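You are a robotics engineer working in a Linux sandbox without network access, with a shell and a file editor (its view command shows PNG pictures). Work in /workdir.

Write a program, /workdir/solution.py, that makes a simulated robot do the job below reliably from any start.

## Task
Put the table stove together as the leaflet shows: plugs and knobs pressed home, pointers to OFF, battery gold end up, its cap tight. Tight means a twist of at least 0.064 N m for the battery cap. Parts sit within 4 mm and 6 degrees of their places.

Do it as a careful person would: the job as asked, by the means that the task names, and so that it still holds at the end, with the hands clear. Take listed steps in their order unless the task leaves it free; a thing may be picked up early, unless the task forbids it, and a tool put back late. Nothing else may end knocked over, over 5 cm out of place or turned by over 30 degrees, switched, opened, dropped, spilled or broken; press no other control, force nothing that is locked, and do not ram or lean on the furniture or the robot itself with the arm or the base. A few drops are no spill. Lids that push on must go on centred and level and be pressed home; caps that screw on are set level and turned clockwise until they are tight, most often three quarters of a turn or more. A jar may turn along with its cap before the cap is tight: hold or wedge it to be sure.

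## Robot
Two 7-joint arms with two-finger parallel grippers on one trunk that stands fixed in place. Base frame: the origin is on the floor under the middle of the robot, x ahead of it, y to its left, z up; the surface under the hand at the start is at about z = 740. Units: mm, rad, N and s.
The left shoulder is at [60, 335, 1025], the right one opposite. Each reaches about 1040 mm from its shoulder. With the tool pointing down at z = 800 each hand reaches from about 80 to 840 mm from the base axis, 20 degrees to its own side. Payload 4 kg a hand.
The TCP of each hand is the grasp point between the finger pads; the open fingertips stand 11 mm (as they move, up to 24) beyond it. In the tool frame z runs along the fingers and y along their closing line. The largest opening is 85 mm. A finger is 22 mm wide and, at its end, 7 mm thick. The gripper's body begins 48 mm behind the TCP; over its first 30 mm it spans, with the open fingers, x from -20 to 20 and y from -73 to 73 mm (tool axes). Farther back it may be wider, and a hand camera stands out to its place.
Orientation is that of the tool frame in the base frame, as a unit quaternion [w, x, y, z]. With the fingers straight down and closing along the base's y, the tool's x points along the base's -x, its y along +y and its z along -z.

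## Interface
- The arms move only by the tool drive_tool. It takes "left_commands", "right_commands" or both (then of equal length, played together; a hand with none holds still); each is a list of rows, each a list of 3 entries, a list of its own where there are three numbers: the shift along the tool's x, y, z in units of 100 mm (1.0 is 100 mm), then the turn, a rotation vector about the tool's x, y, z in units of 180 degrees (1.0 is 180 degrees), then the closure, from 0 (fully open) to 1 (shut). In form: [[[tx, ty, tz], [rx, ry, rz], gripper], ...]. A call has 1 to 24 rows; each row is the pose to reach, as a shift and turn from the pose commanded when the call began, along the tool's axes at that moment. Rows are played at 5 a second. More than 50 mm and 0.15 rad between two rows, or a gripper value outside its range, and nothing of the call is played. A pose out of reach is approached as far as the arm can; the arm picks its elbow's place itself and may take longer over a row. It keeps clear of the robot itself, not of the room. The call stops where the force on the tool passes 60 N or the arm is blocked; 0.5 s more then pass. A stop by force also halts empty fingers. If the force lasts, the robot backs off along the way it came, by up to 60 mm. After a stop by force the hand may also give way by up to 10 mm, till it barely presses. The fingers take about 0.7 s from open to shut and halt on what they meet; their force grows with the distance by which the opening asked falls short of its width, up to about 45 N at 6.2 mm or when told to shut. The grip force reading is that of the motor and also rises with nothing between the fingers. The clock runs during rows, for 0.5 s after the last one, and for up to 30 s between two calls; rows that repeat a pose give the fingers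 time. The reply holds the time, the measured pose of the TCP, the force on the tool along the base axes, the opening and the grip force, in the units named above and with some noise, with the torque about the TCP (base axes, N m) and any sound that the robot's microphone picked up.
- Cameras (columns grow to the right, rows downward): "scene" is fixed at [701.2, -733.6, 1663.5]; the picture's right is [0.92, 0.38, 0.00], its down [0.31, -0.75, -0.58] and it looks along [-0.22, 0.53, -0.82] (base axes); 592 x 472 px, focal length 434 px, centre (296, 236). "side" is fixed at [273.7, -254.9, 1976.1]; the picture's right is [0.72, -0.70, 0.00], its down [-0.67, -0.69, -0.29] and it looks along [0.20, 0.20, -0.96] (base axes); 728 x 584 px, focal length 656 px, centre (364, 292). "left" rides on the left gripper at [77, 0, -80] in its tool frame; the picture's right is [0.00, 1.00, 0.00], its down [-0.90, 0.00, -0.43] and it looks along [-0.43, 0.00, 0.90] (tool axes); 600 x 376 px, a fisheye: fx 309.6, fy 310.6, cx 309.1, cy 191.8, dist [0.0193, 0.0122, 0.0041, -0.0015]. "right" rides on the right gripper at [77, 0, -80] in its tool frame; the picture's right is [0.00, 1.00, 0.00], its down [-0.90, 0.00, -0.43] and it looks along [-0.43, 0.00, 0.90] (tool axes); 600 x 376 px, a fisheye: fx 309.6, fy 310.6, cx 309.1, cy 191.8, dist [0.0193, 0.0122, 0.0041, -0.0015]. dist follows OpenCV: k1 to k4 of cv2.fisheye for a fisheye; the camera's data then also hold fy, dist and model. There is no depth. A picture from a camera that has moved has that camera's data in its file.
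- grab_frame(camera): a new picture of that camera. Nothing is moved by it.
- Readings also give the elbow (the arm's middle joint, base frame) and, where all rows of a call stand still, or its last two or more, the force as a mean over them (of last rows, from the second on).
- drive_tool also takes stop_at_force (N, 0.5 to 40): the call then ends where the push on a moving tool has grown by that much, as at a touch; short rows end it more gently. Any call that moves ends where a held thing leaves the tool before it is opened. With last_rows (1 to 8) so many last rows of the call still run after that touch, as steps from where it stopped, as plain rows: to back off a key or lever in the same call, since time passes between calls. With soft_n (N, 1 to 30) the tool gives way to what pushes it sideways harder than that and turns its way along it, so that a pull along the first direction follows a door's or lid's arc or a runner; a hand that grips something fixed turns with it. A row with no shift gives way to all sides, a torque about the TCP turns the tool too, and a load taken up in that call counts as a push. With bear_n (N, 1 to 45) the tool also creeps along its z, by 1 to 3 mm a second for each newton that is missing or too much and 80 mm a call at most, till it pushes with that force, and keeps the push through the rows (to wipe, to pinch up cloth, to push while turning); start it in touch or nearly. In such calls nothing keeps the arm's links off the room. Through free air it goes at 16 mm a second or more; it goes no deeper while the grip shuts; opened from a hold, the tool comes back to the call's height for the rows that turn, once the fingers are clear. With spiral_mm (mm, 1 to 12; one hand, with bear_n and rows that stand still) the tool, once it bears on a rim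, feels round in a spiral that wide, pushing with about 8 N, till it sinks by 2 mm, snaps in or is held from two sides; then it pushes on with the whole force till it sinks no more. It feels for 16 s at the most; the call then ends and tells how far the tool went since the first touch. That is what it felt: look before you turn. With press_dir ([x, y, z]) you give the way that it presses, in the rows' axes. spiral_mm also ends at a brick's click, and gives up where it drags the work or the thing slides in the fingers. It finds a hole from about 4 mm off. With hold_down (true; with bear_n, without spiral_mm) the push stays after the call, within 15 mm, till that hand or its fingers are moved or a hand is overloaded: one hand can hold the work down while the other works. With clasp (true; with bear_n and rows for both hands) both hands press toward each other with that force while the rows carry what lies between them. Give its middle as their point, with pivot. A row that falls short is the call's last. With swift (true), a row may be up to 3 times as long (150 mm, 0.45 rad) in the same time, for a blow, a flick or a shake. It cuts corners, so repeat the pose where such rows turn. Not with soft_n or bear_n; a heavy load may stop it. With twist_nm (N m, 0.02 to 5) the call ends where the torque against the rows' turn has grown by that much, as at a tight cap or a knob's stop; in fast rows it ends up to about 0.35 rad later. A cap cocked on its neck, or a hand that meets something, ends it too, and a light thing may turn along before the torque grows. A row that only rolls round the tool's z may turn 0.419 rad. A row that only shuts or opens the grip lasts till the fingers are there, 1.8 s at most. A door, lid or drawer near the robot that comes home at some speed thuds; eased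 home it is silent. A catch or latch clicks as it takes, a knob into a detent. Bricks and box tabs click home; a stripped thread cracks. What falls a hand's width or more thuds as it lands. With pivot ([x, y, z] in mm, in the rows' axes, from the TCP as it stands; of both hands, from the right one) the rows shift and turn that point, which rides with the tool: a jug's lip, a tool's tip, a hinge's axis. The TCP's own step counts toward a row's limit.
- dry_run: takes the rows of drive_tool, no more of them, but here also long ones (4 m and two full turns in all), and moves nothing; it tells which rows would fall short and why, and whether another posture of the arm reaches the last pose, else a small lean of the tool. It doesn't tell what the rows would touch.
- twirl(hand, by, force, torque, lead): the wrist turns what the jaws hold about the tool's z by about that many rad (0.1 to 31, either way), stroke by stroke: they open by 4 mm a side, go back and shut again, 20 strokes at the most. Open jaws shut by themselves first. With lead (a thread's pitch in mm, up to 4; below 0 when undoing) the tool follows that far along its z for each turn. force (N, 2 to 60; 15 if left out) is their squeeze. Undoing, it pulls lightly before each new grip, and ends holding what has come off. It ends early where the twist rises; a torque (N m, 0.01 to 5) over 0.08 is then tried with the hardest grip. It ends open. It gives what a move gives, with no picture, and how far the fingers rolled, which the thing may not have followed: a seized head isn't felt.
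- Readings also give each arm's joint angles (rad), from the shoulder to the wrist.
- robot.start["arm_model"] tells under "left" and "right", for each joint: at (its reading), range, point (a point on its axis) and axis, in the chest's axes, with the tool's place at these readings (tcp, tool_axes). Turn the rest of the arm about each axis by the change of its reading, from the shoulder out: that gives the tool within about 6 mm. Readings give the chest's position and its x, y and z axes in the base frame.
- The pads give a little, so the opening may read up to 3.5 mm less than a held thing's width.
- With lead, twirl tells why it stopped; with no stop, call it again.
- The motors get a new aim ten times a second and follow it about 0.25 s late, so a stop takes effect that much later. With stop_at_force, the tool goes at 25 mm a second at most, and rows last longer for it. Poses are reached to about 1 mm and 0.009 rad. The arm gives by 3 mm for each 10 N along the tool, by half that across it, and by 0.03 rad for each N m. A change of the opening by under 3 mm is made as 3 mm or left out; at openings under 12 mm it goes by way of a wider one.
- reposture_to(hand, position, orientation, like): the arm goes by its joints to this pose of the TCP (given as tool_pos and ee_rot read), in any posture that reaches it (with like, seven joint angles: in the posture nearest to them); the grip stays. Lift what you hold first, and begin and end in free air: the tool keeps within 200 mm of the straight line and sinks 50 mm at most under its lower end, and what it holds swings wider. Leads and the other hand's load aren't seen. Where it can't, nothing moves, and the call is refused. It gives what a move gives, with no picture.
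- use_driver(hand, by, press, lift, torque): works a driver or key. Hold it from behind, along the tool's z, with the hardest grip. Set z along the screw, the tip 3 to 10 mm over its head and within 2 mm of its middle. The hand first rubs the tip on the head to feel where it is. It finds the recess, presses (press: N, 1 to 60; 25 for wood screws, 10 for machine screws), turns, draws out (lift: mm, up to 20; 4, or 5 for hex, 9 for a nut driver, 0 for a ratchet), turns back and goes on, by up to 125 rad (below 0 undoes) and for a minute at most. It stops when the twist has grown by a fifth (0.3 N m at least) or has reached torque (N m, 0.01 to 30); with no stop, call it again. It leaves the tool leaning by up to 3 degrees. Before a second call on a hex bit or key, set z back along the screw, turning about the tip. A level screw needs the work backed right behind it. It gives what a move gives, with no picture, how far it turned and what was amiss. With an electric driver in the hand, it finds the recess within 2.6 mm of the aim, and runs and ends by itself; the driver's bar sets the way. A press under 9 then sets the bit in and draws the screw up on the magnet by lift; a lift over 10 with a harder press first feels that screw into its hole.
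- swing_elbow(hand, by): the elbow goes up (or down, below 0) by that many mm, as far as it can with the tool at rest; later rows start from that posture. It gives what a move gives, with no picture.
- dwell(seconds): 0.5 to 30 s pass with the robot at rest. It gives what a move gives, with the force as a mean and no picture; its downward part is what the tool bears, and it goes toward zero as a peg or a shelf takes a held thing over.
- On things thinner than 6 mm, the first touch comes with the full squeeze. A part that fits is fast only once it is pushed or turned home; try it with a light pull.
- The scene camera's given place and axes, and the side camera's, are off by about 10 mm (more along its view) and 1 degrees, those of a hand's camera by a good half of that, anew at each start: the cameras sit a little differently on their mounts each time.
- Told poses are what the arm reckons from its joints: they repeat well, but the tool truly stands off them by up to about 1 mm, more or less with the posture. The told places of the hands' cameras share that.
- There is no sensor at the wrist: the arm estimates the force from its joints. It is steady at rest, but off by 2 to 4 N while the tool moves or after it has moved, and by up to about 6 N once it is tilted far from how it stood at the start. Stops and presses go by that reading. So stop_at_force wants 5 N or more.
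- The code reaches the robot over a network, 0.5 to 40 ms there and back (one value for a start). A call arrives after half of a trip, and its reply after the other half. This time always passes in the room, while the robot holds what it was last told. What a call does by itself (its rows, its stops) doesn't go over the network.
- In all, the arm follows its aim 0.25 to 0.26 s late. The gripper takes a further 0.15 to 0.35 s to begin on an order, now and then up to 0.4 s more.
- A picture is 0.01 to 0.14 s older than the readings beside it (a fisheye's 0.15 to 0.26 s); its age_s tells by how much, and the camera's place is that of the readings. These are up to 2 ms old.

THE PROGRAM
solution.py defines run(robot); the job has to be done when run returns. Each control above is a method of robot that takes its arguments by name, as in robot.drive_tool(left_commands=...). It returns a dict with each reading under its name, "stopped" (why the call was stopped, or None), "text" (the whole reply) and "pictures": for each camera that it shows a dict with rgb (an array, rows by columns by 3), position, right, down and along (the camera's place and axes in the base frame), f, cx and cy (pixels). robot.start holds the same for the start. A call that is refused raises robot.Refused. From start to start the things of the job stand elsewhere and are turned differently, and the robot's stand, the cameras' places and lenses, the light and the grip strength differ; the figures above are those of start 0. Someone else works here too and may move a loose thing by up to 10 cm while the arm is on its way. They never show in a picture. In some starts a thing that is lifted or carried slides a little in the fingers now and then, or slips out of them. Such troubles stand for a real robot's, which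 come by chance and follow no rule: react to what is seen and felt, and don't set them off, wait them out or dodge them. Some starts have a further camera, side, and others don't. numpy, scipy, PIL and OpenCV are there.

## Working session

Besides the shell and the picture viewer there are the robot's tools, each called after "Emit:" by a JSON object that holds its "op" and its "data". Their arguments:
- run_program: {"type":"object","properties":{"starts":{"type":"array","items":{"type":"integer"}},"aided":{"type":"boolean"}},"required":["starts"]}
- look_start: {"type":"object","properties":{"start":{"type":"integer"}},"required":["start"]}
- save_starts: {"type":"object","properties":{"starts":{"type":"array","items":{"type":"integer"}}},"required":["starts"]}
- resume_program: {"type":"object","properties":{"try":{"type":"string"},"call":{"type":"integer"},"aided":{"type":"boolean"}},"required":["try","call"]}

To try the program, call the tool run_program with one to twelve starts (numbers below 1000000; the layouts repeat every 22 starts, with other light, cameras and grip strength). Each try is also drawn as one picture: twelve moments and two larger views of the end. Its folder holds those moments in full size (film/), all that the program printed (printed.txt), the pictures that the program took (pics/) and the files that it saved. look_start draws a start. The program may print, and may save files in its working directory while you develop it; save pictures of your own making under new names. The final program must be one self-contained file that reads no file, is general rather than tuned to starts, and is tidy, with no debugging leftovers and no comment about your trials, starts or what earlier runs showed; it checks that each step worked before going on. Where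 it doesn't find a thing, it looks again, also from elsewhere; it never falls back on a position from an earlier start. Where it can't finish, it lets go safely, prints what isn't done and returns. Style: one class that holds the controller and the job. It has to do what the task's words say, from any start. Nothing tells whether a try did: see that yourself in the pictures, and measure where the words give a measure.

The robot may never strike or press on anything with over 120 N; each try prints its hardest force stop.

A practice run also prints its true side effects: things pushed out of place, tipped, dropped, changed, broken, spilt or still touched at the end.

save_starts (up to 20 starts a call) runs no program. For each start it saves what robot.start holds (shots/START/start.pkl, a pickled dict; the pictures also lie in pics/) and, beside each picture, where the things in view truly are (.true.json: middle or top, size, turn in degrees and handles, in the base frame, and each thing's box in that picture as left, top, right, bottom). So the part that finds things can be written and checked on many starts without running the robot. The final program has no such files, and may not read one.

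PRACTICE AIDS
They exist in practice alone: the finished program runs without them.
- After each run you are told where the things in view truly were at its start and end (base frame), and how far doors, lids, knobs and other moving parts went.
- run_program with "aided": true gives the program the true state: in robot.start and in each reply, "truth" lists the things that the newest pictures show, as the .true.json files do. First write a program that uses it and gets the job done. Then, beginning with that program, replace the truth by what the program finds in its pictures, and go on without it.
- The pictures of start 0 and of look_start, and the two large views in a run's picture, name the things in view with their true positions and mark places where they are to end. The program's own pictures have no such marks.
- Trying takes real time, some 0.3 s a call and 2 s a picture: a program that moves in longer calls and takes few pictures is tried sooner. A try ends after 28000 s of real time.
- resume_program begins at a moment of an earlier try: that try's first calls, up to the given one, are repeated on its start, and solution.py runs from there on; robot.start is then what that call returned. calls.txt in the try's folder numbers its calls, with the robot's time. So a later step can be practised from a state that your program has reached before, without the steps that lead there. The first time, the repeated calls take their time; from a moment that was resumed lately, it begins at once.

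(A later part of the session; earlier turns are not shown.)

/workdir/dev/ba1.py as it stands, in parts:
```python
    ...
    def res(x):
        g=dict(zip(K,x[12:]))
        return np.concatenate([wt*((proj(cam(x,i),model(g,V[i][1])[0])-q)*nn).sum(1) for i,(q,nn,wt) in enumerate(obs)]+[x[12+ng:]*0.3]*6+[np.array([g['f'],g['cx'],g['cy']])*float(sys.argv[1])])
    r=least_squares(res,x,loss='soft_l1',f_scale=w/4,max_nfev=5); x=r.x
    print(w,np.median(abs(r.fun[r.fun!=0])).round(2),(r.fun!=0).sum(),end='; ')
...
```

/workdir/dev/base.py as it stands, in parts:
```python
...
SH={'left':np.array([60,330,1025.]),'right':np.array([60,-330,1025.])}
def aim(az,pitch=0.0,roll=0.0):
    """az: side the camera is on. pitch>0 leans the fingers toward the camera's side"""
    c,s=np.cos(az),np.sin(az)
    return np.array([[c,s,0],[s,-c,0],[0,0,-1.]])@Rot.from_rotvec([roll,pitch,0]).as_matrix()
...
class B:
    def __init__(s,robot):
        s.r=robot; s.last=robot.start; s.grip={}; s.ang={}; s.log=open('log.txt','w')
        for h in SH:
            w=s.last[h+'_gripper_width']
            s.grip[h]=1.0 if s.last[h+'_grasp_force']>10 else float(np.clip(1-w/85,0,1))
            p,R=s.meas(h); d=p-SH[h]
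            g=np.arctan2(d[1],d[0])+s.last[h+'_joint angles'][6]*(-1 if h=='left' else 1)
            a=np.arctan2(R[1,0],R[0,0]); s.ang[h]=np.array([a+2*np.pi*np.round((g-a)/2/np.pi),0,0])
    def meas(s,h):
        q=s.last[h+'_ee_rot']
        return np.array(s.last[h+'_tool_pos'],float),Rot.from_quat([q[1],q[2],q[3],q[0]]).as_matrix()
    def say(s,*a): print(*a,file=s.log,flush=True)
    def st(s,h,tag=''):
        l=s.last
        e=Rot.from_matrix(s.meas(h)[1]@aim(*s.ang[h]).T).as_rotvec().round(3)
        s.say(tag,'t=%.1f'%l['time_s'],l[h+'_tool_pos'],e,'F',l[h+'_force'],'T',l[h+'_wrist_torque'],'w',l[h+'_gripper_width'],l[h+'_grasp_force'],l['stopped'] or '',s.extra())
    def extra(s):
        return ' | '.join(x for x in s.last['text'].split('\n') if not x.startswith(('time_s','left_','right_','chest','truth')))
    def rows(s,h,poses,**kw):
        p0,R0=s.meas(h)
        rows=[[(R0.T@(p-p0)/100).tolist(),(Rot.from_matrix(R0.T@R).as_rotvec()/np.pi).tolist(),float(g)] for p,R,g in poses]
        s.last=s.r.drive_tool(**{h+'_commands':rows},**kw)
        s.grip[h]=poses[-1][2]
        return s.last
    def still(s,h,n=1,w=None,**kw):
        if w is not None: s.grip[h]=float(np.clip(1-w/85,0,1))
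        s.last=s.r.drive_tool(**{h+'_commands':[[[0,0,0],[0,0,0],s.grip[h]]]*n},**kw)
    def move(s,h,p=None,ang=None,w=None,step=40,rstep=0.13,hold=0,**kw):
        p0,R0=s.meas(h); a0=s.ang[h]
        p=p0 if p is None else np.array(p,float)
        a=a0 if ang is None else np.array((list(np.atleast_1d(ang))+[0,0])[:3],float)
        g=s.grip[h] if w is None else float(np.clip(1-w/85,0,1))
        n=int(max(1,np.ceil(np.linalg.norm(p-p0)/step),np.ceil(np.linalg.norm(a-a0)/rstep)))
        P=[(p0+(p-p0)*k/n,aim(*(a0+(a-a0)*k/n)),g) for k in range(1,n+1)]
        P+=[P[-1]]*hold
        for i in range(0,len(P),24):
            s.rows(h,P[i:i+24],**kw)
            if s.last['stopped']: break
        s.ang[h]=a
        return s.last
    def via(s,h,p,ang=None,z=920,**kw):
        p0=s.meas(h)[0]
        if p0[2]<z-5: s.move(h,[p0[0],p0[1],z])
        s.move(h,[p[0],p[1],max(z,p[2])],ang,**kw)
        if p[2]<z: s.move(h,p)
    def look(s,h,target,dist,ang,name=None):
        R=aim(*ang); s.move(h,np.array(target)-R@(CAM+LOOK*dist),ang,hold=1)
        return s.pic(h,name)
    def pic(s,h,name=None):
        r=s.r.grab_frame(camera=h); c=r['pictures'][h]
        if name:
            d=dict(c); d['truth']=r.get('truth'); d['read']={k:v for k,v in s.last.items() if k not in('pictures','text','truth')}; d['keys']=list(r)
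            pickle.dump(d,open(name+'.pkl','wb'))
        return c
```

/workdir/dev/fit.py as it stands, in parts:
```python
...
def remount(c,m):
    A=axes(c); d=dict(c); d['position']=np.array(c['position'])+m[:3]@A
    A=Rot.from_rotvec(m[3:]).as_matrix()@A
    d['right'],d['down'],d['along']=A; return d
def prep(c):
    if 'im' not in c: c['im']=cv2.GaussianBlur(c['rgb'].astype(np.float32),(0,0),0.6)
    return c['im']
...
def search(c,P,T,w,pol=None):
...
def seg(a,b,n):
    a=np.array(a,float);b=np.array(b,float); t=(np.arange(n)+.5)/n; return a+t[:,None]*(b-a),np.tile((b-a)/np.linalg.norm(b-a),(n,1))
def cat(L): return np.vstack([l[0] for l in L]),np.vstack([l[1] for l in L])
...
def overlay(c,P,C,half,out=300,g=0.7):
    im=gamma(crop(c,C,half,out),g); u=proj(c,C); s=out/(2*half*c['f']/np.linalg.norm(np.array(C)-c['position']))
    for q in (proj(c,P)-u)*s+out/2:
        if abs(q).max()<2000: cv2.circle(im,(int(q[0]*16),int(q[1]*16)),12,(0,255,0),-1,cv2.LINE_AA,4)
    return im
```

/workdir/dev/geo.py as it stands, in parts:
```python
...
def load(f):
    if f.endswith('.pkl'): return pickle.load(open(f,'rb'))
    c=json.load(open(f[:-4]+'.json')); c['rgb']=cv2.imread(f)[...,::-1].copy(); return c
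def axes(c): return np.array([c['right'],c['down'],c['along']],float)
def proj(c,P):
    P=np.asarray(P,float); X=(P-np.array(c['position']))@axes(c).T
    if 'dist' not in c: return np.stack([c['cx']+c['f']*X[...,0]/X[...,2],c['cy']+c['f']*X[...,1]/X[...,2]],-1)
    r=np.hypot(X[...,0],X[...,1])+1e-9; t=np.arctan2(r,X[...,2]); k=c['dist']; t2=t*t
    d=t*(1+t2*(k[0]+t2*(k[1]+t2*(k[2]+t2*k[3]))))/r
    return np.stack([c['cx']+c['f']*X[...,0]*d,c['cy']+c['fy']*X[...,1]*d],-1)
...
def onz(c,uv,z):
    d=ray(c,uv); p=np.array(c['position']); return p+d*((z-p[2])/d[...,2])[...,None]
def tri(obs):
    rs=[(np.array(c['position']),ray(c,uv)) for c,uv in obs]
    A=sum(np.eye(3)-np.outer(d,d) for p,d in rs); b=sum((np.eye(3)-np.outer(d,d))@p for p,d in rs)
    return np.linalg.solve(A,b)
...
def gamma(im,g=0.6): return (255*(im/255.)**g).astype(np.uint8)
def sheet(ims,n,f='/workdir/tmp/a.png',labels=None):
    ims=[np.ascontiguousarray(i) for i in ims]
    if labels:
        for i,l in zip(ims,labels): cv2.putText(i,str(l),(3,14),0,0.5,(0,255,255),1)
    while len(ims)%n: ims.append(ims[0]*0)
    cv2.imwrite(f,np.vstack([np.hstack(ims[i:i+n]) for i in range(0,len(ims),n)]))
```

View /workdir/tmp/a.png

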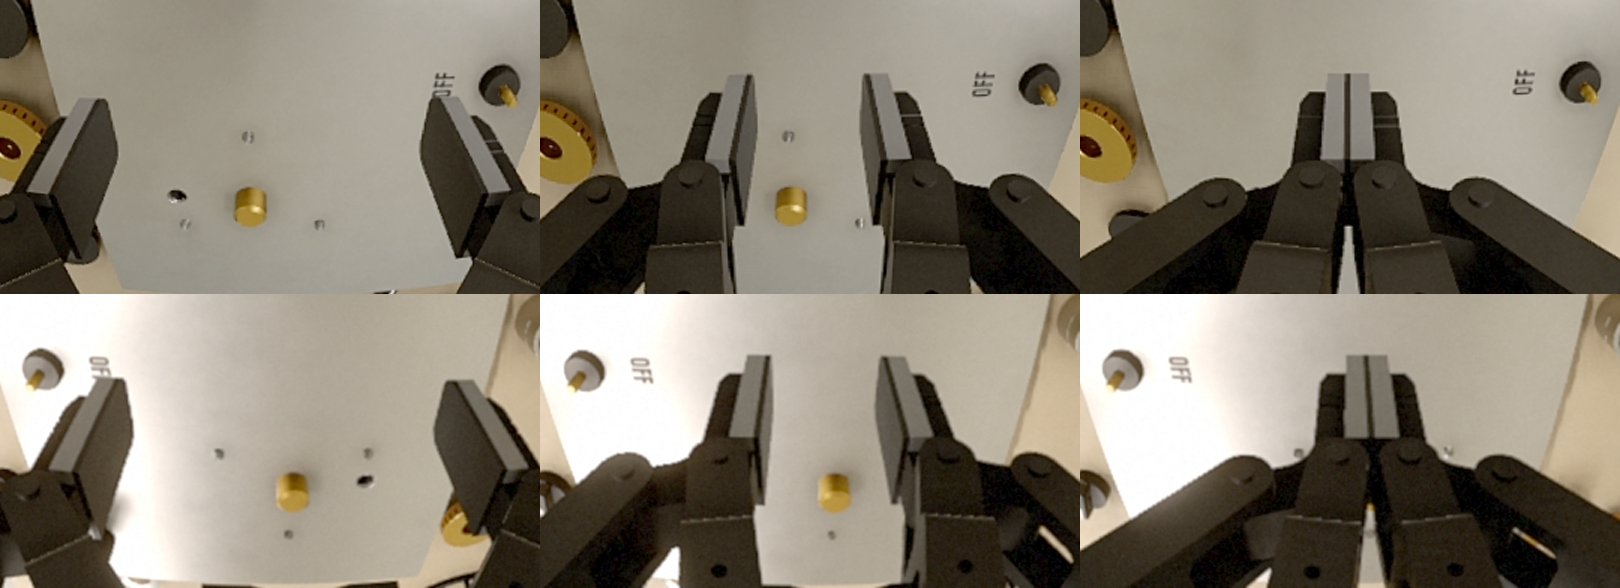

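```bash
cd /workdir/dev; cat >> fit.py <<'E'
class Out: pass
def gn(res,x,f_scale=1.,n=2,**k):
    x=np.array(x,float)
    for _ in range(n):
        r=res(x); J=np.stack([(res(x+1e-3*e)-r)/1e-3 for e in np.eye(len(x))],1); d=np.zeros(len(x))
        for _ in range(6):
            w=1/(1+((r+J@d)/f_scale)**2); d=-np.linalg.solve(J.T@(J*w[:,None])+1e-3*np.eye(len(x)),J.T@(w*r))
        x+=d
    o=Out(); o.x=x; o.fun=res(x); return o
E
sed -i 's/r=least_squares(/r=gn(/; s/f_scale=w\/4,max_nfev=5/f_scale=w\/3,n=1/' ba1.py; python3 ba1.py 0.01 | head -1; python3 ba1.py 100
```

```text
5 0.23 4066; 3 0.22 4421; 2 0.2 4362; 2 0.2 4405; [ 0.93  2.22 -6.49  0.08  0.39 -0.66 -5.78  4.98 -7.53  0.43 -0.69  1.08] {'Z': 801.49, 'jx': 29.79, 'jx2': 30.41, 'jy': 121.31, 'jy2': -119.45, 'jr': 8.89, 'jh': 14.56, 'sx': -98.49, 'sx2': -98.24, 'sy': 45.63, 'sy2': -44.63, 'sr': 10.68, 'sh': 6.17, 'tx': -94.87, 'ty': -180.27, 'tr': 10.86, 'th': 35.89, 'hx': 71.85, 'hx2': 72.13, 'hy1': 120.44, 'hy2': -118.77, 'hr': 4.52, 'e0': -130.0, 'e1': 130.0, 'e2': -230.0, 'e3': 230.0, 'f': 0.39, 'cx': 0.02, 'cy': 1.74}
5 0.23 4066; 3 0.23 4429; 2 0.21 4378; 2 0.22 4413; [ 0.84  1.83 -5.98 -0.34  0.34 -0.69 -5.73  4.52 -7.02  0.06 -0.66  1.08] {'Z': 801.29, 'jx': 29.88, 'jx2': 30.5, 'jy': 121.27, 'jy2': -119.49, 'jr': 8.87, 'jh': 14.51, 'sx': -98.55, 'sx2': -98.29, 'sy': 45.63, 'sy2': -44.66, 'sr': 10.7, 'sh': 6.1, 'tx': -94.87, 'ty': -180.31, 'tr': 10.84, 'th': 35.84, 'hx': 71.78, 'hx2': 72.17, 'hy1': 120.53, 'hy2': -118.85, 'hr': 4.5, 'e0': -130.0, 'e1': 130.0, 'e2': -230.0, 'e3': 230.0, 'f': 0.0, 'cx': -0.0, 'cy': 0.0}
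[('left_all0', [-1.0, -1.4, -0.1]), ('left_all1', [0.1, 0.3, 0.1]), ('left_jet0', [-0.0, -0.6, -0.1]), ('left_jet1', [0.1, -0.0, -0.4]), ('left_jet2', [-0.1, -0.3, -0.4]), ('left_jet3', [-0.3, 0.5, 1.7]), ('left_jet4', [0.5, 0.5, -0.9]), ('left_stem0', [-0.9, -0.8, 0.4]), ('left_stem1', [-1.1, -0.8, -0.2]), ('left_stem2', [0.3, -0.4, 0.4]), ('left_stem3', [-0.4, -0.6, -0.1]), ('left_stem4', [-0.4, -0.7, 0.3]), ('right_all0', [-0.9, -0.1, -0.1]), ('right_all1', [0.8, 0.8, 0.8]), ('right_jet0', [0.3, 1.7, -0.5]), ('right_jet1', [0.2, 0.5, -0.3]), ('right_jet2', [0.2, 0.5, -0.3]), ('right_jet3', [0.6, 0.8, -0.1]), ('right_jet4', [1.1, 0.0, 0.1]), ('right_stem0', [0.5, 0.2, 0.8]), ('right_stem1', [-0.3, 0.4, -0.4]), ('right_stem2', [0.7, -0.3, 0.4]), ('right_stem3', [-0.0, 0.3, -0.1]), ('right_stem4', [-0.4, 1.0, 0.6]), ('right_tube0', [0.1, -0.9, -0.6]), ('right_tube1', [-0.2, -0.0, -0.2]), ('right_tube2', [0.2, -0.1, 0.0]), ('right_tube3', [0.3, -0.3, 0.1]), ('right_tube4', [-0.3, 0.2, -0.1])]
```

```bash
cd /workdir/dev
cat > fing.py <<'E'
from fit import *
import glob
def tip(w): return np.sqrt(56**2-(w/2-6.5)**2)-31.8
def toolcam(c,h):
    q=c['read'][h+'_ee_rot']; R=Rot.from_quat([q[1],q[2],q[3],q[0]]).as_matrix(); p=np.array(c['read'][h+'_tool_pos'])
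    return R.T@(np.array(c['position'])-p),axes(c)@R
def fmodel(w,which='ABD'):
    L=[];t=tip(w)
    for s in (1,-1):
        y=s*w/2
        E={'A':([9,y,t],[-9,y,t],10),'B':([-11,y,t-2],[-11,y,t-30],14),'D':([11,y+s*6.5,t],[11,y+s*1,t],5)}
        for k in which:
            P,T=seg(*E[k]); L.append((P,T*s))
    return cat(L)
if __name__=='__main__':
  M=np.load('m7b.npy'); ims=[]
  for j,h in enumerate(('left','right')):
    V=[load(f) for f in sorted(glob.glob(f'../runs/005_start7/{h}*.pkl'))]
    tc=[toolcam(c,h) for c in V]
    print(np.mean([t[0] for t in tc],0).round(2),np.std([t[0] for t in tc],0).round(2),np.mean([t[1] for t in tc],0).round(4).tolist(),M[j].round(2))
    for c in V:
        c['position']=np.array([76.8,0,-80.]); c['right'],c['down'],c['along']=np.array([[0,1,0],[-.9025,0,-.4305],[-.4305,0,.9025]]); prep(c)
    for c in V[2:5]+V[-4:]:
        w=c['read'][h+'_gripper_width']
        if w<10: continue
        P,T=fmodel(w); x=M[j][:3]
        for win in (5,3,2,2):
            q,n,wt=search(remount(c,np.r_[x,M[j][3:]]),P,T,win,[-.5,-.5,-.5])
            r=gn(lambda x:wt*((proj(remount(c,np.r_[x,M[j][3:]]),P)-q)*n).sum(1),x,win/3); x=r.x
        print(h,w,x.round(2),np.std(r.fun).round(2),wt.mean().round(2))
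        if len(ims)<4*j+4 and (w<80 or len(ims)%4 in(0,3)): ims.append(overlay(remount(c,np.r_[x,M[j][3:]]),P,[0,w/2,tip(w)-10],25,300))
  sheet(ims,4)
E
python3 fing.py
```

```text
[ 76.81   0.23 -79.97] [0.44 0.7  0.21] [[0.0016, 1.0, -0.0], [-0.9027, 0.0015, -0.4304], [-0.4304, 0.0007, 0.9027]] [ 0.84  1.83 -5.98 -0.    0.   -0.01]
left 85.2 [ 0.81  1.75 -5.27] 0.21 0.83
left 85.2 [ 0.92  1.77 -5.36] 0.2 0.81
left 85.2 [ 0.89  1.72 -5.19] 0.23 0.83
left 30.4 [ 0.9   0.01 -4.78] 0.49 1.0
left 60.4 [ 0.88  1.74 -5.72] 0.17 0.83
left 85.2 [ 0.91  1.63 -5.29] 0.23 0.88
[ 7.695e+01 -5.000e-02 -8.007e+01] [0.27 0.27 0.15] [[0.0021, 1.0, 0.0002], [-0.9028, 0.002, -0.4301], [-0.4301, 0.0007, 0.9028]] [-5.73  4.52 -7.02  0.   -0.01  0.01]
right 85.2 [-5.69  4.75 -6.48] 0.2 0.83
right 85.2 [-5.65  4.72 -6.39] 0.23 0.83
right 85.2 [-5.69  4.68 -6.42] 0.21 0.83
right 29.9 [-5.62  3.2  -2.12] 0.68 1.0
right 60.0 [-5.68  3.16 -2.69] 0.75 0.86
right 85.2 [-5.63  4.79 -6.47] 0.3 0.84
```

View /workdir/tmp/a.png

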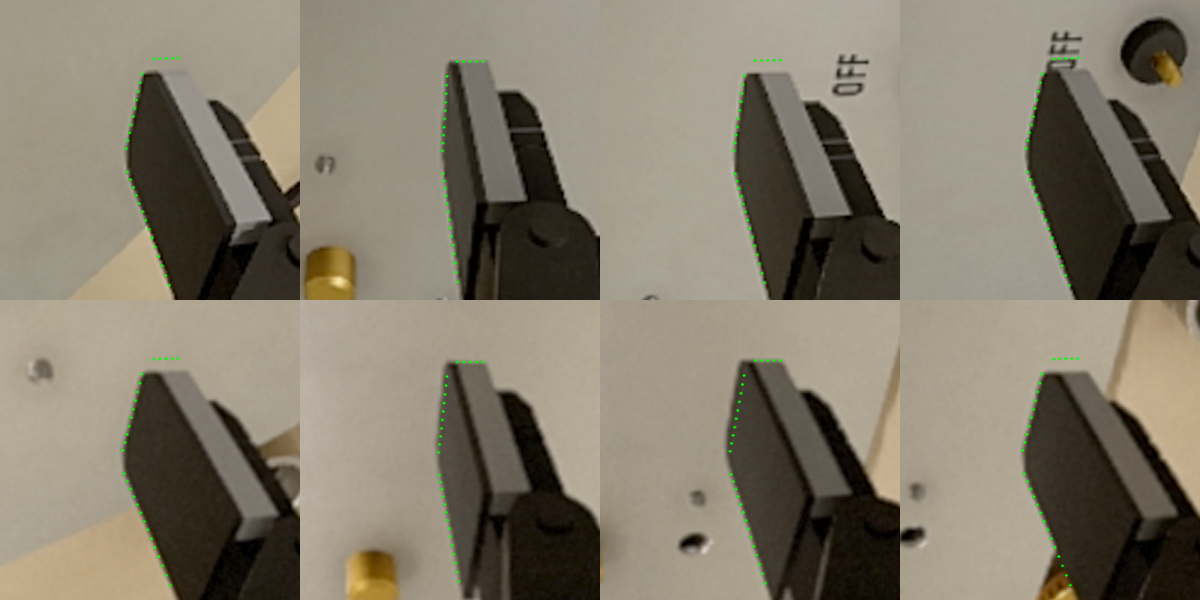

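```bash
cd /workdir; python3 - <<'E'
s=open('dev/base.py').read()
s=s.replace("'chest','truth')","'chest','truth','left joints','right joints','stopped')").replace("l['stopped'] or ''","(l['stopped'] or '').split('; the commanded')[0]")
open('dev/base.py','w').write(s)
E
cat > dev/e4.py <<'E'
def run(robot):
    b=B(robot); h='left'
    b.move('right',[350,-520,1080],1.0)
    b.move(h,[570,120,870],-1.57)
    def rd():
        e=Rot.from_matrix(b.meas(h)[1]@aim(*b.ang[h]).T).as_rotvec()*1000
        return (b.meas(h)[0]-[570,120,870]).round(1).tolist()+e.round().astype(int).tolist()
    b.say('after',rd())
    o=[]
    for k in range(6): b.last=robot.dwell(seconds=0.5); o.append(rd())
    b.say('dwell',o); o=[]
    for k in range(4): o.append((b.pic(h,f's{k}')['position']-[570,43,950]).round(1).tolist())
    b.say('pics',o); o=[]
    for k in range(6): b.still(h); o.append(rd())
    b.say('still',o)
    for d in (0.3,1.0,3.0):
        o=[]
        for sg in (1,1,1,-1,-1,-1):
            b.last=robot.drive_tool(left_commands=[[[sg*d/100,0,0],[0,0,0],0]]); o.append(rd())
        b.say('step -y',d,o)
    o=[]
    for sg in (1,-1,1,-1,1,-1):
        b.last=robot.drive_tool(left_commands=[[[0,0,sg*k*.04],[0,0,0],0] for k in range(1,6)]); o.append(rd())
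        b.last=robot.dwell(seconds=0.5); o.append(rd()[:3])
    b.say('z20',o); o=[]
    for sg in (1,1,-1,-1):
        b.last=robot.drive_tool(left_commands=[[[0,0,0],[0,0,-sg*k*0.13/np.pi],0] for k in range(1,9)]); b.ang[h][0]+=sg*1.04; o.append(rd())
        for k in range(2): b.last=robot.dwell(seconds=0.5); o.append(rd()[:3])
    b.say('yaw',o)
E
cat dev/base.py dev/e4.py > solution.py
```

```text
(no output)
```

Emit:
{"op": "run_program", "data": {"starts": [7], "aided": true}}

```text
start 7: the program ran to its end; ended at 63 s after 60 calls; force stops 0; side effects: none; picture: runs/006_start7/film.png
truly, at the start (base frame, mm): table stove middle [540.0, -12.0, 789.0], turned -90.0 degrees; burner throat middle [834.0, -21.0, 754.0], turned 24.0 degrees; drip tray middle [388.0, 436.0, 746.0], turned -178.0 degrees; big burner head middle [747.0, 128.0, 751.0], turned -89.0 degrees; big burner cap middle [740.0, 244.0, 746.0], turned -9.0 degrees; round pan rest middle [612.0, 424.0, 772.0], turned 14.0 degrees; chrome knob ring middle [357.0, 286.0, 743.0], turned -98.0 degrees; burner throat middle [737.0, -45.0, 754.0], turned 153.0 degrees; drip tray middle [386.0, -485.0, 746.0], turned -117.0 degrees; small burner head middle [728.0, -227.0, 751.0], turned -93.0 degrees; small burner cap middle [732.0, 33.0, 746.0], turned 79.0 degrees; round pan rest middle [777.0, -419.0, 772.0], turned -124.0 degrees; chrome knob ring middle [436.0, -321.0, 743.0], turned -117.0 degrees; simmer cap middle [804.0, -255.0, 749.0], turned 179.0 degrees; ignition battery middle [515.0, 288.0, 765.0], turned -148.0 degrees; spark plug middle [333.0, 65.0, 770.0], turned -66.0 degrees
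truly, at the end (base frame, mm): table stove middle [540.0, -12.0, 789.0], turned -90.0 degrees; burner throat middle [834.0, -21.0, 754.0], turned 24.0 degrees; drip tray middle [388.0, 436.0, 746.0], turned -178.0 degrees; big burner head middle [747.0, 128.0, 751.0], turned -89.0 degrees; big burner cap middle [740.0, 244.0, 746.0], turned -9.0 degrees; round pan rest middle [612.0, 424.0, 772.0], turned 14.0 degrees; chrome knob ring middle [357.0, 286.0, 743.0], turned -98.0 degrees; burner throat middle [737.0, -45.0, 754.0], turned 153.0 degrees; drip tray middle [386.0, -485.0, 746.0], turned -117.0 degrees; small burner head middle [728.0, -227.0, 751.0], turned -93.0 degrees; small burner cap middle [732.0, 33.0, 746.0], turned 79.0 degrees; round pan rest middle [777.0, -419.0, 772.0], turned -124.0 degrees; chrome knob ring middle [436.0, -321.0, 743.0], turned -117.0 degrees; simmer cap middle [804.0, -255.0, 749.0], turned 179.0 degrees; ignition battery middle [515.0, 288.0, 765.0], turned -148.0 degrees; spark plug middle [333.0, 65.0, 770.0], turned -66.0 degrees
```

```bash
cd /workdir; d=$(ls -d runs/*|tail -1); cat $d/log.txt; cd dev; python3 -c "
from geo import *
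a=[load('../$d/s%d.pkl'%k)['rgb'].astype(np.float32).mean(2)[120:230,220:380] for k in range(4)]
for k in range(1,4): print(cv2.findTransformECC(a[0],a[k],np.eye(2,3,dtype=np.float32),cv2.MOTION_TRANSLATION)[1][:,2])"
```

```text
after [-0.1, -0.5, -0.5, 0, 3, -1]
dwell [[-0.4, 0.0, -0.2, 0, 0, -2], [-0.4, 0.0, -0.2, 0, 0, -2], [-0.4, 0.0, -0.2, 0, 0, -2], [-0.4, 0.0, -0.2, 0, 0, -2], [-0.4, 0.0, -0.2, 0, 0, -2], [-0.4, 0.0, -0.2, 0, 0, -2]]
pics [[-1.1, 0.6, -0.3], [-1.1, 0.6, -0.3], [-1.1, 0.6, -0.2], [-1.1, 0.6, -0.2]]
still [[-0.4, 0.0, -0.2, 0, 0, -2], [-0.4, 0.0, -0.2, 0, 0, -2], [-0.4, 0.0, -0.2, 0, 0, -2], [-0.4, 0.0, -0.2, 0, 0, -2], [-0.4, 0.0, -0.2, 0, 0, -2], [-0.4, 0.0, -0.2, 0, 0, -2]]
step -y 0.3 [[-0.4, 0.0, -0.2, 0, 0, -2], [-0.6, -0.9, -0.5, 0, 3, -2], [-0.2, -0.8, 0.2, 0, 0, -2], [-0.3, -0.8, 0.1, 0, 0, -2], [-0.3, -0.8, 0.1, 0, 0, -2], [0.3, 0.2, 0.1, 0, 0, -2]]
step -y 1.0 [[-0.4, -0.9, -0.2, 0, 0, -2], [-0.3, -2.3, 0.0, 0, 0, -2], [0.6, -2.9, -0.1, 0, 0, -2], [0.0, -2.1, -0.3, 0, 0, -2], [0.5, -1.3, 0.2, 0, 0, -2], [0.3, 0.3, -0.3, 0, 0, -2]]
step -y 3.0 [[0.4, -3.2, -0.4, 0, 0, -2], [0.3, -6.0, -0.2, 0, 0, -2], [-0.2, -9.0, 0.0, 0, 0, -2], [0.0, -5.8, 0.0, -3, 0, -2], [0.7, -2.7, 0.1, 0, 0, -2], [0.4, 0.2, 0.0, -3, 0, -2]]
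z20 [[-0.4, 0.0, -20.0, 0, 3, -2], [-0.2, 0.0, -19.5], [-0.4, 0.0, 0.1, 0, 0, -2], [-0.4, 0.0, -0.1], [-0.1, -0.3, -20.1, 0, 3, -2], [0.0, -0.3, -19.9], [-0.1, -0.4, 0.0, 0, 0, -2], [0.0, -0.4, 0.0], [-0.3, 0.0, -20.4, 0, 3, -2], [-0.4, 0.0, -19.9], [-0.2, -0.4, 0.1, 0, 0, -2], [-0.2, -0.3, -0.2]]
yaw [[0.1, -0.4, 0.3, 2, 1, 0], [0.3, 0.1, 0.3], [0.3, 0.1, 0.3], [-0.4, 0.3, 0.0, -4, -1, -1], [-0.3, 0.3, 0.1], [-0.3, 0.3, 0.1], [0.2, 0.6, 0.2, 2, 1, -4], [0.0, 0.2, 0.3], [0.0, 0.1, 0.2], [-0.1, -0.6, -0.1, 1, -4, -4], [-0.2, -0.6, -0.2], [-0.2, -0.6, -0.2]]
[-0.00419324  0.04832516]
[-0.02564263  0.07050972]
[0.0181927  0.08657642]
```

```bash
cd /workdir; python3 - <<'E'
s=open('dev/base.py').read()
s=s.replace("s.log=open('log.txt','w')","s.log=open('log.txt','w'); s.cmd={h:s.meas(h) for h in SH}; s.cnt={h:1 for h in SH}")
s=s.replace("""        p0,R0=s.meas(h)
        rows=""","""        p0,R0=s.cmd[h]
        rows=""")
s=s.replace("""        s.grip[h]=poses[-1][2]
        return s.last""","""        p,R,s.grip[h]=poses[-1]; pm,Rm=s.meas(h)
        if 'bear_n' in kw or 'soft_n' in kw: p=pm; s.cnt[h]=0
        elif s.last['stopped']:
            d=(p-p0)/(np.linalg.norm(p-p0)+1e-9); p=p0+d*(d@(pm-p0)); s.cnt[h]=min(2,s.cnt[h])
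        elif np.linalg.norm(s.last[h+'_force'])<5:
            if np.linalg.norm(pm-p)>3: s.cnt[h]=0
            s.cnt[h]+=1; k=1/s.cnt[h]
            p=p+k*(pm-p); R=R@Rot.from_rotvec(k*Rot.from_matrix(R.T@Rm).as_rotvec()).as_matrix()
        s.cmd[h]=(p,R)
        return s.last
    def sync(s,h): s.cmd[h]=s.meas(h); s.cnt[h]=0""")
s=s.replace("p0,R0=s.meas(h); a0","p0,R0=s.cmd[h]; a0").replace("p0=s.meas(h)[0]\n        if p0","p0=s.cmd[h][0]\n        if p0")
s=s.replace("s.grip[h]]]*n},**kw)\n","s.grip[h]]]*n},**kw)\n        if kw: s.sync(h)\n")
s+='''
def tip(w): return np.sqrt(56**2-(w/2-6.5)**2)-31.8
'''
open('dev/base.py','w').write(s)
E
cd dev; python3 -c "
from fit import *
m=np.load('m7b.npy')[0]
def at(n,P,half,px):
    c=load(f'../runs/004_start7/{n}.pkl'); s=300/(2*half*c['f']/np.linalg.norm(np.array(P)-c['position']))
    return remount(c,m),proj(c,P)+(np.array(px)-150)/s
P=[343,53,775]
print('plug tips',tri([at('plug0',P,50,(193,147)),at('plug1',P,50,(191,125))]),tri([at('plug0',P,50,(76,193)),at('plug1',P,50,(71,180))]))
print('block corners',tri([at('plug0',P,50,(254,123)),at('plug1',P,50,(252,153))]))
P=[451,297,755]
a=tri([at('knob0',P,35,(110,146)),at('knob1',P,35,(107,125))]);b=tri([at('knob0',P,35,(153,187)),at('knob1',P,35,(150,176))])
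print('pointer',a,b,np.arctan2(*(a-b)[1::-1]), onz(*at('knob1',P,35,(154,171)),752))
c=remount(load('../runs/004_start7/bcap0.pkl'),m); P=[747,128,755]
print('bcap',tri([(c,(236,346)),at('bighead0',P,45,(42,270))]))
"; cd ..; cat > dev/e5.py <<'E'
def pick(b,h,xy,dia,ztip,az,pitch=0,side=None):
    w=min(85,dia+16); R=aim(az,pitch)
    p=np.array([*xy,ztip+11*abs(np.sin(pitch))])-R[:,2]*tip(dia)
    b.via(h,p+[0,0,50],(az,pitch),w=w); b.still(h,2); b.pic(h,f'{side}_hover')
    b.move(h,p,step=8,stop_at_force=8); b.st(h,f'{side} down')
    b.still(h,2,0); b.st(h,'shut'); b.pic(h,f'{side}_held0')
    show(b,h,side)
    return p-[*xy,740]
def show(b,h,side):
    b.via(h,[480,100,965]); b.move(h,ang=(-2.6,*b.ang[h][1:]) if 0 else None,hold=2); b.st(h,'up'); b.pic('right',f'{side}_side'); b.pic(h,f'{side}_held1')
def put(b,h,seat,off,az0,az,dia,n,drop=22):
    p=np.array(seat)+Rot.from_euler('z',az-az0).apply(off)
    b.via(h,p+[0,0,drop],(az,*b.ang[h][1:]),z=940); b.still(h,2)
    b.move(h,p-[0,0,12],step=2,stop_at_force=8); b.st(h,f'{n} put foot z %.1f'%(b.meas(h)[0][2]-off[2]))
def letgo(b,h,dia,n):
    b.still(h,2,min(85,dia+14)); b.move(h,b.cmd[h][0]+[0,0,60],hold=2); c=b.pic(h,n+'_after')
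    t=b.r.grab_frame(camera='side')['truth']; t=t['things'] if isinstance(t,dict) else t
    b.say([(x['name'],x['centre'],x['tilt'],x['foot_top_z']) for x in t if x['centre'][2]>795 and n[:4] in x['name']])
def run(robot):
    b=B(robot); h='left'
    b.move('right',[480,-250,1080],-1.57)
    b.move(h,[500,250,1000],-1.57)
    b.look('right',[480,100,940],165,(-1.57,-1.125))
    J=[570,120.5]
    off=pick(b,h,(737,-45),38,750,-0.5,0.27,'throat')
    put(b,h,J+[802],off,-.5,-.5,38,'throat'); letgo(b,h,38,'throat')
    off=pick(b,h,(333,65),8,772,-1.15,0,'plug')
    put(b,h,[612,120.5,777],off,-1.15,-1.15,8,'plug',27)
    b.still(h,3,bear_n=15,spiral_mm=3); b.st(h,'spiral'); b.pic(h,'plug_in')
    letgo(b,h,8,'plug')
E
cat dev/base.py dev/e5.py > solution.py
```

```text
plug tips [333.44150378  66.03832553 793.51773504] [349.32808985  29.89653267 794.87819064]
block corners [343.03085764  92.99001168 758.39694722]
pointer [450.70533927 285.94081695 769.61086864] [453.47306815 300.19345788 768.57079028] -1.7625997347922748 [453.20559869 300.94724792 752.        ]
bcap [770.12631949  96.51096097 786.94819218]
```

Emit:
{"op": "run_program", "data": {"starts": [7], "aided": true}}

```text
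start 7: the program crashed; ended at 47 s after 36 calls; force stops 2, the hardest at 84 N; side effects: none; picture: runs/007_start7/film.png
truly, at the start (base frame, mm): table stove middle [540.0, -12.0, 789.0], turned -90.0 degrees; burner throat middle [834.0, -21.0, 754.0], turned 24.0 degrees; drip tray middle [388.0, 436.0, 746.0], turned -178.0 degrees; big burner head middle [747.0, 128.0, 751.0], turned -89.0 degrees; big burner cap middle [740.0, 244.0, 746.0], turned -9.0 degrees; round pan rest middle [612.0, 424.0, 772.0], turned 14.0 degrees; chrome knob ring middle [357.0, 286.0, 743.0], turned -98.0 degrees; burner throat middle [737.0, -45.0, 754.0], turned 153.0 degrees; drip tray middle [386.0, -485.0, 746.0], turned -117.0 degrees; small burner head middle [728.0, -227.0, 751.0], turned -93.0 degrees; small burner cap middle [732.0, 33.0, 746.0], turned 79.0 degrees; round pan rest middle [777.0, -419.0, 772.0], turned -124.0 degrees; chrome knob ring middle [436.0, -321.0, 743.0], turned -117.0 degrees; simmer cap middle [804.0, -255.0, 749.0], turned 179.0 degrees; ignition battery middle [515.0, 288.0, 765.0], turned -148.0 degrees; spark plug middle [333.0, 65.0, 770.0], turned -66.0 degrees
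truly, at the end (base frame, mm): table stove middle [540.0, -12.0, 789.0], turned -90.0 degrees; burner throat middle [834.0, -21.0, 754.0], turned 24.0 degrees; drip tray middle [388.0, 436.0, 746.0], turned -178.0 degrees; big burner head middle [747.0, 128.0, 751.0], turned -89.0 degrees; big burner cap middle [740.0, 244.0, 746.0], turned -9.0 degrees; round pan rest middle [612.0, 424.0, 772.0], turned 14.0 degrees; chrome knob ring middle [357.0, 286.0, 743.0], turned -98.0 degrees; burner throat middle [570.0, 120.0, 816.0], turned 153.0 degrees; drip tray middle [386.0, -485.0, 746.0], turned -117.0 degrees; small burner head middle [728.0, -227.0, 751.0], turned -93.0 degrees; small burner cap middle [732.0, 33.0, 746.0], turned 79.0 degrees; round pan rest middle [777.0, -419.0, 772.0], turned -124.0 degrees; chrome knob ring middle [436.0, -321.0, 743.0], turned -117.0 degrees; simmer cap middle [804.0, -255.0, 749.0], turned 179.0 degrees; ignition battery middle [515.0, 288.0, 765.0], turned -148.0 degrees; spark plug middle [333.0, 65.0, 770.0], turned -66.0 degrees
Traceback (most recent call last):
  File "solution.py", line 103, in run
    off=pick(b,h,(333,65),8,772,-1.15,0,'plug')
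  File "solution.py", line 83, in pick
    show(b,h,side)
    ~~~~^^^^^^^^^^
  File "solution.py", line 86, in show
    b.via(h,[480,100,965]); b.move(h,ang=(-2.6,*b.ang[h][1:]) if 0 else None,hold=2); b.st(h,'up'); b.pic('right',f'{side}_side'); b.pic(h,f'{side}_held1')
                            ~~~~~~^^^^^^^^^^^^^^^^^^^^^^^^^^^^^^^^^^^^^^^^^^^^^^^^^^
  File "solution.py", line 57, in move
    s.rows(h,P[i:i+24],**kw)
    ~~~~~~^^^^^^^^^^^^^^^^^^
  File "solution.py", line 32, in rows
    s.last=s.r.drive_tool(**{h+'_commands':rows},**kw)
           ~~~~~~~~~~~~~~^^^^^^^^^^^^^^^^^^^^^^^^^^^^^
Refused: row 1 steps farther than a row can; nothing moved
```

```bash
cd /workdir; d=$(ls -d runs/*|tail -1); cat $d/log.txt; tail -1 $d/calls.txt; cd dev; python3 -c "
from geo import *
sheet([gamma(load(f'../$d/{n}_{k}.pkl')['rgb'][...,::-1],.7) for n in ('throat','plug') for k in ('held1','side','after')],3)"
```

```text
throat down t=21.5 [731.2, -42.3, 774.9] [-0.001 -0.001 -0.002] F [0.8, 0.0, 0.2] T [-0.12, 0.19, -0.03] w 54.4 0.1  
shut t=22.9 [730.7, -42.7, 775.4] [ 0.    -0.003 -0.001] F [0.9, 0.2, -0.2] T [-0.12, 0.23, -0.09] w 38.1 39.8  
up t=27.8 [538.8, 79.1, 972.6] [-0.008 -0.048  0.114] F [2.6, 0.5, -0.5] T [-0.12, 0.08, 0.1] w 38.1 39.8  stops so far: 1
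throat put foot z 802.4 t=34.6 [564.8, 123.7, 837.3] [ 0.003 -0.006 -0.001] F [-1.4, 0.9, 1.4] T [-0.11, -0.03, -0.11] w 38.1 39.8 stopped in row 16 (left hand): the force on the tool changed by as much as was asked stops so far: 1
[('burner throat', [570.0, 120.0, 816.0], 0, [802.0, 830.0])]
plug down t=43.3 [378.7, 67.5, 892.8] [-0.2    0.087  0.261] F [1.5, 1.7, -0.2] T [-0.33, 0.1, -0.34] w 24.0 0.0 stopped in row 2 (left hand): the force on the tool changed by as much as was asked (hand on the other arm) stops so far: 3, the hardest at 84 N
shut t=44.6 [378.1, 68.0, 893.7] [-0.191  0.083  0.264] F [2.7, 2.7, -1.3] T [-0.37, 0.08, -0.27] w 0.0 31.4  stops so far: 3, the hardest at 84 N
35 47.0 s drive_toolTraceback (most recent call last):
  File "<string>", line 3, in <module>
    sheet([gamma(load(f'../runs/007_start7/{n}_{k}.pkl')['rgb'][...,::-1],.7) for n in ('throat','plug') for k in ('held1','side','after')],3)
                 ~~~~^^^^^^^^^^^^^^^^^^^^^^^^^^^^^^^^^^^
  File "/workdir/dev/geo.py", line 3, in load
    if f.endswith('.pkl'): return pickle.load(open(f,'rb'))
                                              ~~~~^^^^^^^^
FileNotFoundError: [Errno 2] No such file or directory: '../runs/007_start7/plug_held1.pkl'
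```

View /workdir/tmp/a.png

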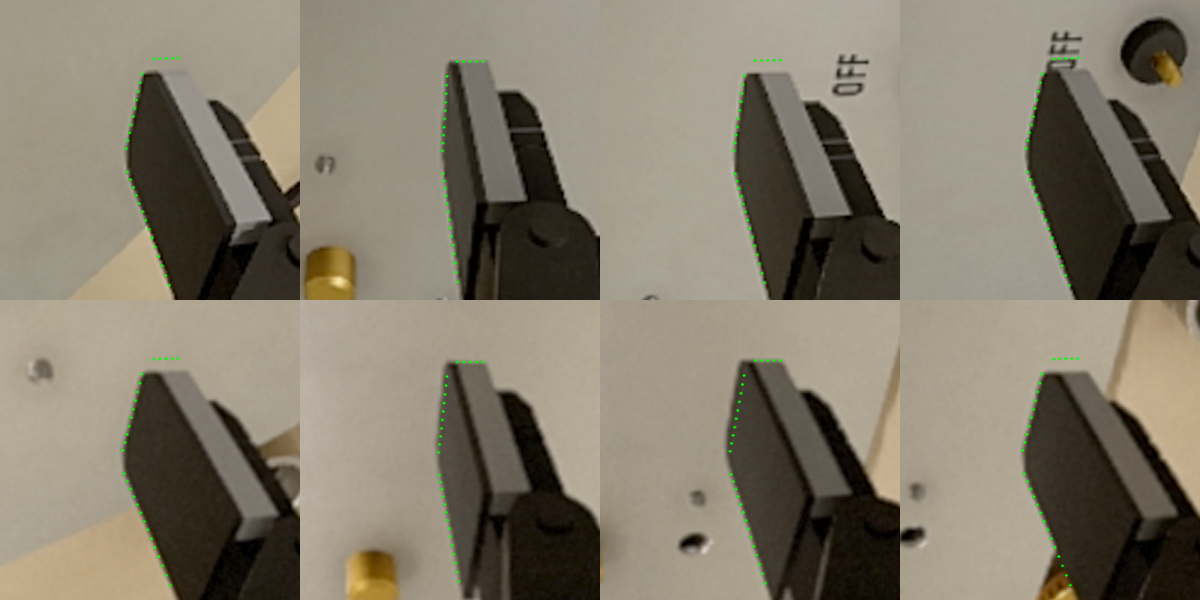

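```bash
cd /workdir
cat > dev/ex.py <<'E'
def pick(b,h,xy,dia,ztip,az,pitch=0,side=None,z0=740,w=None,roll=0,shown=True):
    w=w or min(85,dia+16); R=aim(az,pitch,roll)
    p=np.array([*xy,ztip+11*abs(np.sin(pitch))])-R[:,2]*tip(dia)
    b.via(h,p-R[:,2]*50,(az,pitch,roll),w=w); b.still(h,2); b.pic(h,f'{side}_hover')
    b.move(h,p,step=8,stop_at_force=8); b.st(h,f'{side} down')
    b.still(h,2,0); b.st(h,'shut'); b.pic(h,f'{side}_held0')
    b.move(h,p+[0,0,40],step=10)
    if shown: show(b,h,side)
    return p-[*xy,z0]
def show(b,h,side):
    b.via(h,[480,160,965],(1.57,*b.ang[h][1:])); b.look('right',[480,160,935],175,(-1.57,-1.125)); b.pic('right',f'{side}_side'); b.pic(h,f'{side}_held1')
    b.still(h,3); b.st(h,'up')
    b.move('right',b.cmd['right'][0]+[0,-200,100])
def put(b,h,seat,off,az0,az,dia,n,drop=22):
    p=np.array(seat)+Rot.from_euler('z',az-az0).apply(off)
    b.via(h,p+[0,0,drop],(az,*b.ang[h][1:]),z=940); b.still(h,2)
    b.move(h,p-[0,0,12],step=2,stop_at_force=8); b.st(h,f'{n} put foot z %.1f'%(b.meas(h)[0][2]-off[2]))
def letgo(b,h,dia,n,key=None):
    b.still(h,2,min(85,dia+14)); b.move(h,b.cmd[h][0]+[0,0,60],hold=2); c=b.pic(h,n+'_after')
    t=b.r.grab_frame(camera=h)['truth']; t=t['things'] if isinstance(t,dict) else t
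    b.say([(x['name'],x['centre'],x['tilt'],x['yaw'],x['foot_top_z']) for x in t if x['centre'][2]>795 and (key or n) in x['name']])
J=[570,120.5]
E
cat > dev/e5.py <<'E'
def run(robot):
    b=B(robot); h='left'
    b.move('right',[480,-250,1080],-1.57); b.move('right',[480,-150,1060],(-1.57,-1.125))
    b.move(h,[500,250,1000],-1.57)
    off=pick(b,h,(737,-45),38,750,-0.5,0.27,'throat')
    put(b,h,J+[802],off,-.5,-.5,38,'throat'); letgo(b,h,38,'throat')
    off=pick(b,h,(333,65.5),8,776,-1.15,0,'plug',z0=745)
    put(b,h,[612,120.5,790],off,-1.15,0,8,'plug',20)
    b.still(h,3,bear_n=15,spiral_mm=3); b.st(h,'spiral'); b.pic(h,'plug_in')
    letgo(b,h,8,'plug')
E
cat dev/base.py dev/ex.py dev/e5.py > solution.py
```

```text
(no output)
```

Emit:
{"op": "run_program", "data": {"starts": [7], "aided": true}}

```text
start 7: the program ran to its end; ended at 97 s after 55 calls; force stops 0; side effects: none; picture: runs/008_start7/film.png
truly, at the start (base frame, mm): table stove middle [540.0, -12.0, 789.0], turned -90.0 degrees; burner throat middle [834.0, -21.0, 754.0], turned 24.0 degrees; drip tray middle [388.0, 436.0, 746.0], turned -178.0 degrees; big burner head middle [747.0, 128.0, 751.0], turned -89.0 degrees; big burner cap middle [740.0, 244.0, 746.0], turned -9.0 degrees; round pan rest middle [612.0, 424.0, 772.0], turned 14.0 degrees; chrome knob ring middle [357.0, 286.0, 743.0], turned -98.0 degrees; burner throat middle [737.0, -45.0, 754.0], turned 153.0 degrees; drip tray middle [386.0, -485.0, 746.0], turned -117.0 degrees; small burner head middle [728.0, -227.0, 751.0], turned -93.0 degrees; small burner cap middle [732.0, 33.0, 746.0], turned 79.0 degrees; round pan rest middle [777.0, -419.0, 772.0], turned -124.0 degrees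; chrome knob ring middle [436.0, -321.0, 743.0], turned -117.0 degrees; simmer cap middle [804.0, -255.0, 749.0], turned 179.0 degrees; ignition battery middle [515.0, 288.0, 765.0], turned -148.0 degrees; spark plug middle [333.0, 65.0, 770.0], turned -66.0 degrees
truly, at the end (base frame, mm): table stove middle [540.0, -12.0, 789.0], turned -90.0 degrees; burner throat middle [834.0, -21.0, 754.0], turned 24.0 degrees; drip tray middle [388.0, 436.0, 746.0], turned -178.0 degrees; big burner head middle [747.0, 128.0, 751.0], turned -89.0 degrees; big burner cap middle [740.0, 244.0, 746.0], turned -9.0 degrees; round pan rest middle [612.0, 424.0, 772.0], turned 14.0 degrees; chrome knob ring middle [357.0, 286.0, 743.0], turned -98.0 degrees; burner throat middle [569.0, 120.0, 816.0], turned 153.0 degrees; drip tray middle [386.0, -485.0, 746.0], turned -117.0 degrees; small burner head middle [728.0, -227.0, 751.0], turned -93.0 degrees; small burner cap middle [732.0, 33.0, 746.0], turned 79.0 degrees; round pan rest middle [777.0, -419.0, 772.0], turned -124.0 degrees; chrome knob ring middle [436.0, -321.0, 743.0], turned -117.0 degrees; simmer cap middle [804.0, -255.0, 749.0], turned 179.0 degrees; ignition battery middle [515.0, 288.0, 765.0], turned -148.0 degrees; spark plug middle [613.0, 120.0, 810.0], turned 13.0 degrees
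```

```bash
cd /workdir; d=$(ls -d runs/*|tail -1); cat $d/log.txt; tail -1 $d/calls.txt; cd dev; python3 -c "
from geo import *
sheet([gamma(load(f'../$d/{n}_{k}.pkl')['rgb'][60:340,160:460,::-1],.7) for n in ('throat','plug') for k in ('hover','held1','side','after')],4)"
```

```text
throat down t=21.3 [731.7, -42.3, 774.1] [-0.002  0.003 -0.002] F [0.3, 0.0, 0.2] T [0.03, 0.1, 0.12] w 54.4 0.0  
shut t=23.3 [731.8, -42.1, 775.5] [-0.005  0.002 -0.   ] F [0.4, -0.4, 2.1] T [0.02, 0.22, 0.03] w 38.1 39.2  
up t=33.1 [480.1, 160.0, 964.8] [ 0.001 -0.002  0.002] F [0.1, 0.8, -2.4] T [-0.03, -0.1, 0.11] w 38.1 39.6  
throat put foot z 802.8 t=44.1 [565.3, 123.8, 837.7] [-0.003  0.002  0.002] F [0.7, 0.8, 0.5] T [0.09, 0.02, 0.04] w 38.1 38.9 stopped in row 15 (left hand): the force on the tool changed by as much as was asked 
[('burner throat', [569.0, 120.0, 816.0], 0, 153.0, [802.0, 830.0])]
plug down t=53.7 [333.0, 65.9, 799.6] [ 0.     0.004 -0.003] F [0.4, -0.5, -1.0] T [0.11, -0.02, 0.14] w 24.0 0.0  
shut t=55.2 [333.0, 65.9, 799.7] [ 0.     0.004 -0.003] F [0.4, -0.4, -1.0] T [0.1, -0.02, 0.14] w 8.3 39.5  
up t=65.8 [479.9, 160.4, 964.5] [-0.001 -0.001 -0.002] F [0.4, 0.6, 0.4] T [-0.07, -0.04, 0.03] w 8.3 39.8  
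plug put foot z 785.0 t=76.8 [612.6, 121.1, 840.1] [0.    0.004 0.002] F [-0.6, 0.5, 0.6] T [-0.02, 0.06, 0.03] w 8.3 40.2 stopped in row 17 (left hand): the force on the tool changed by as much as was asked 
spiral t=94.0 [610.7, 121.5, 839.3] [-0.002 -0.02  -0.022] F [6.3, -0.8, 7.1] T [-0.05, -0.15, -0.08] w 8.0 40.4  the left tool went since the first touch: [-1.9, 0.4, -0.7]
[('spark plug', [613.0, 120.0, 810.0], 0, 13.0, [785.0, 835.0])]
55 97.1 s grab_frame
```

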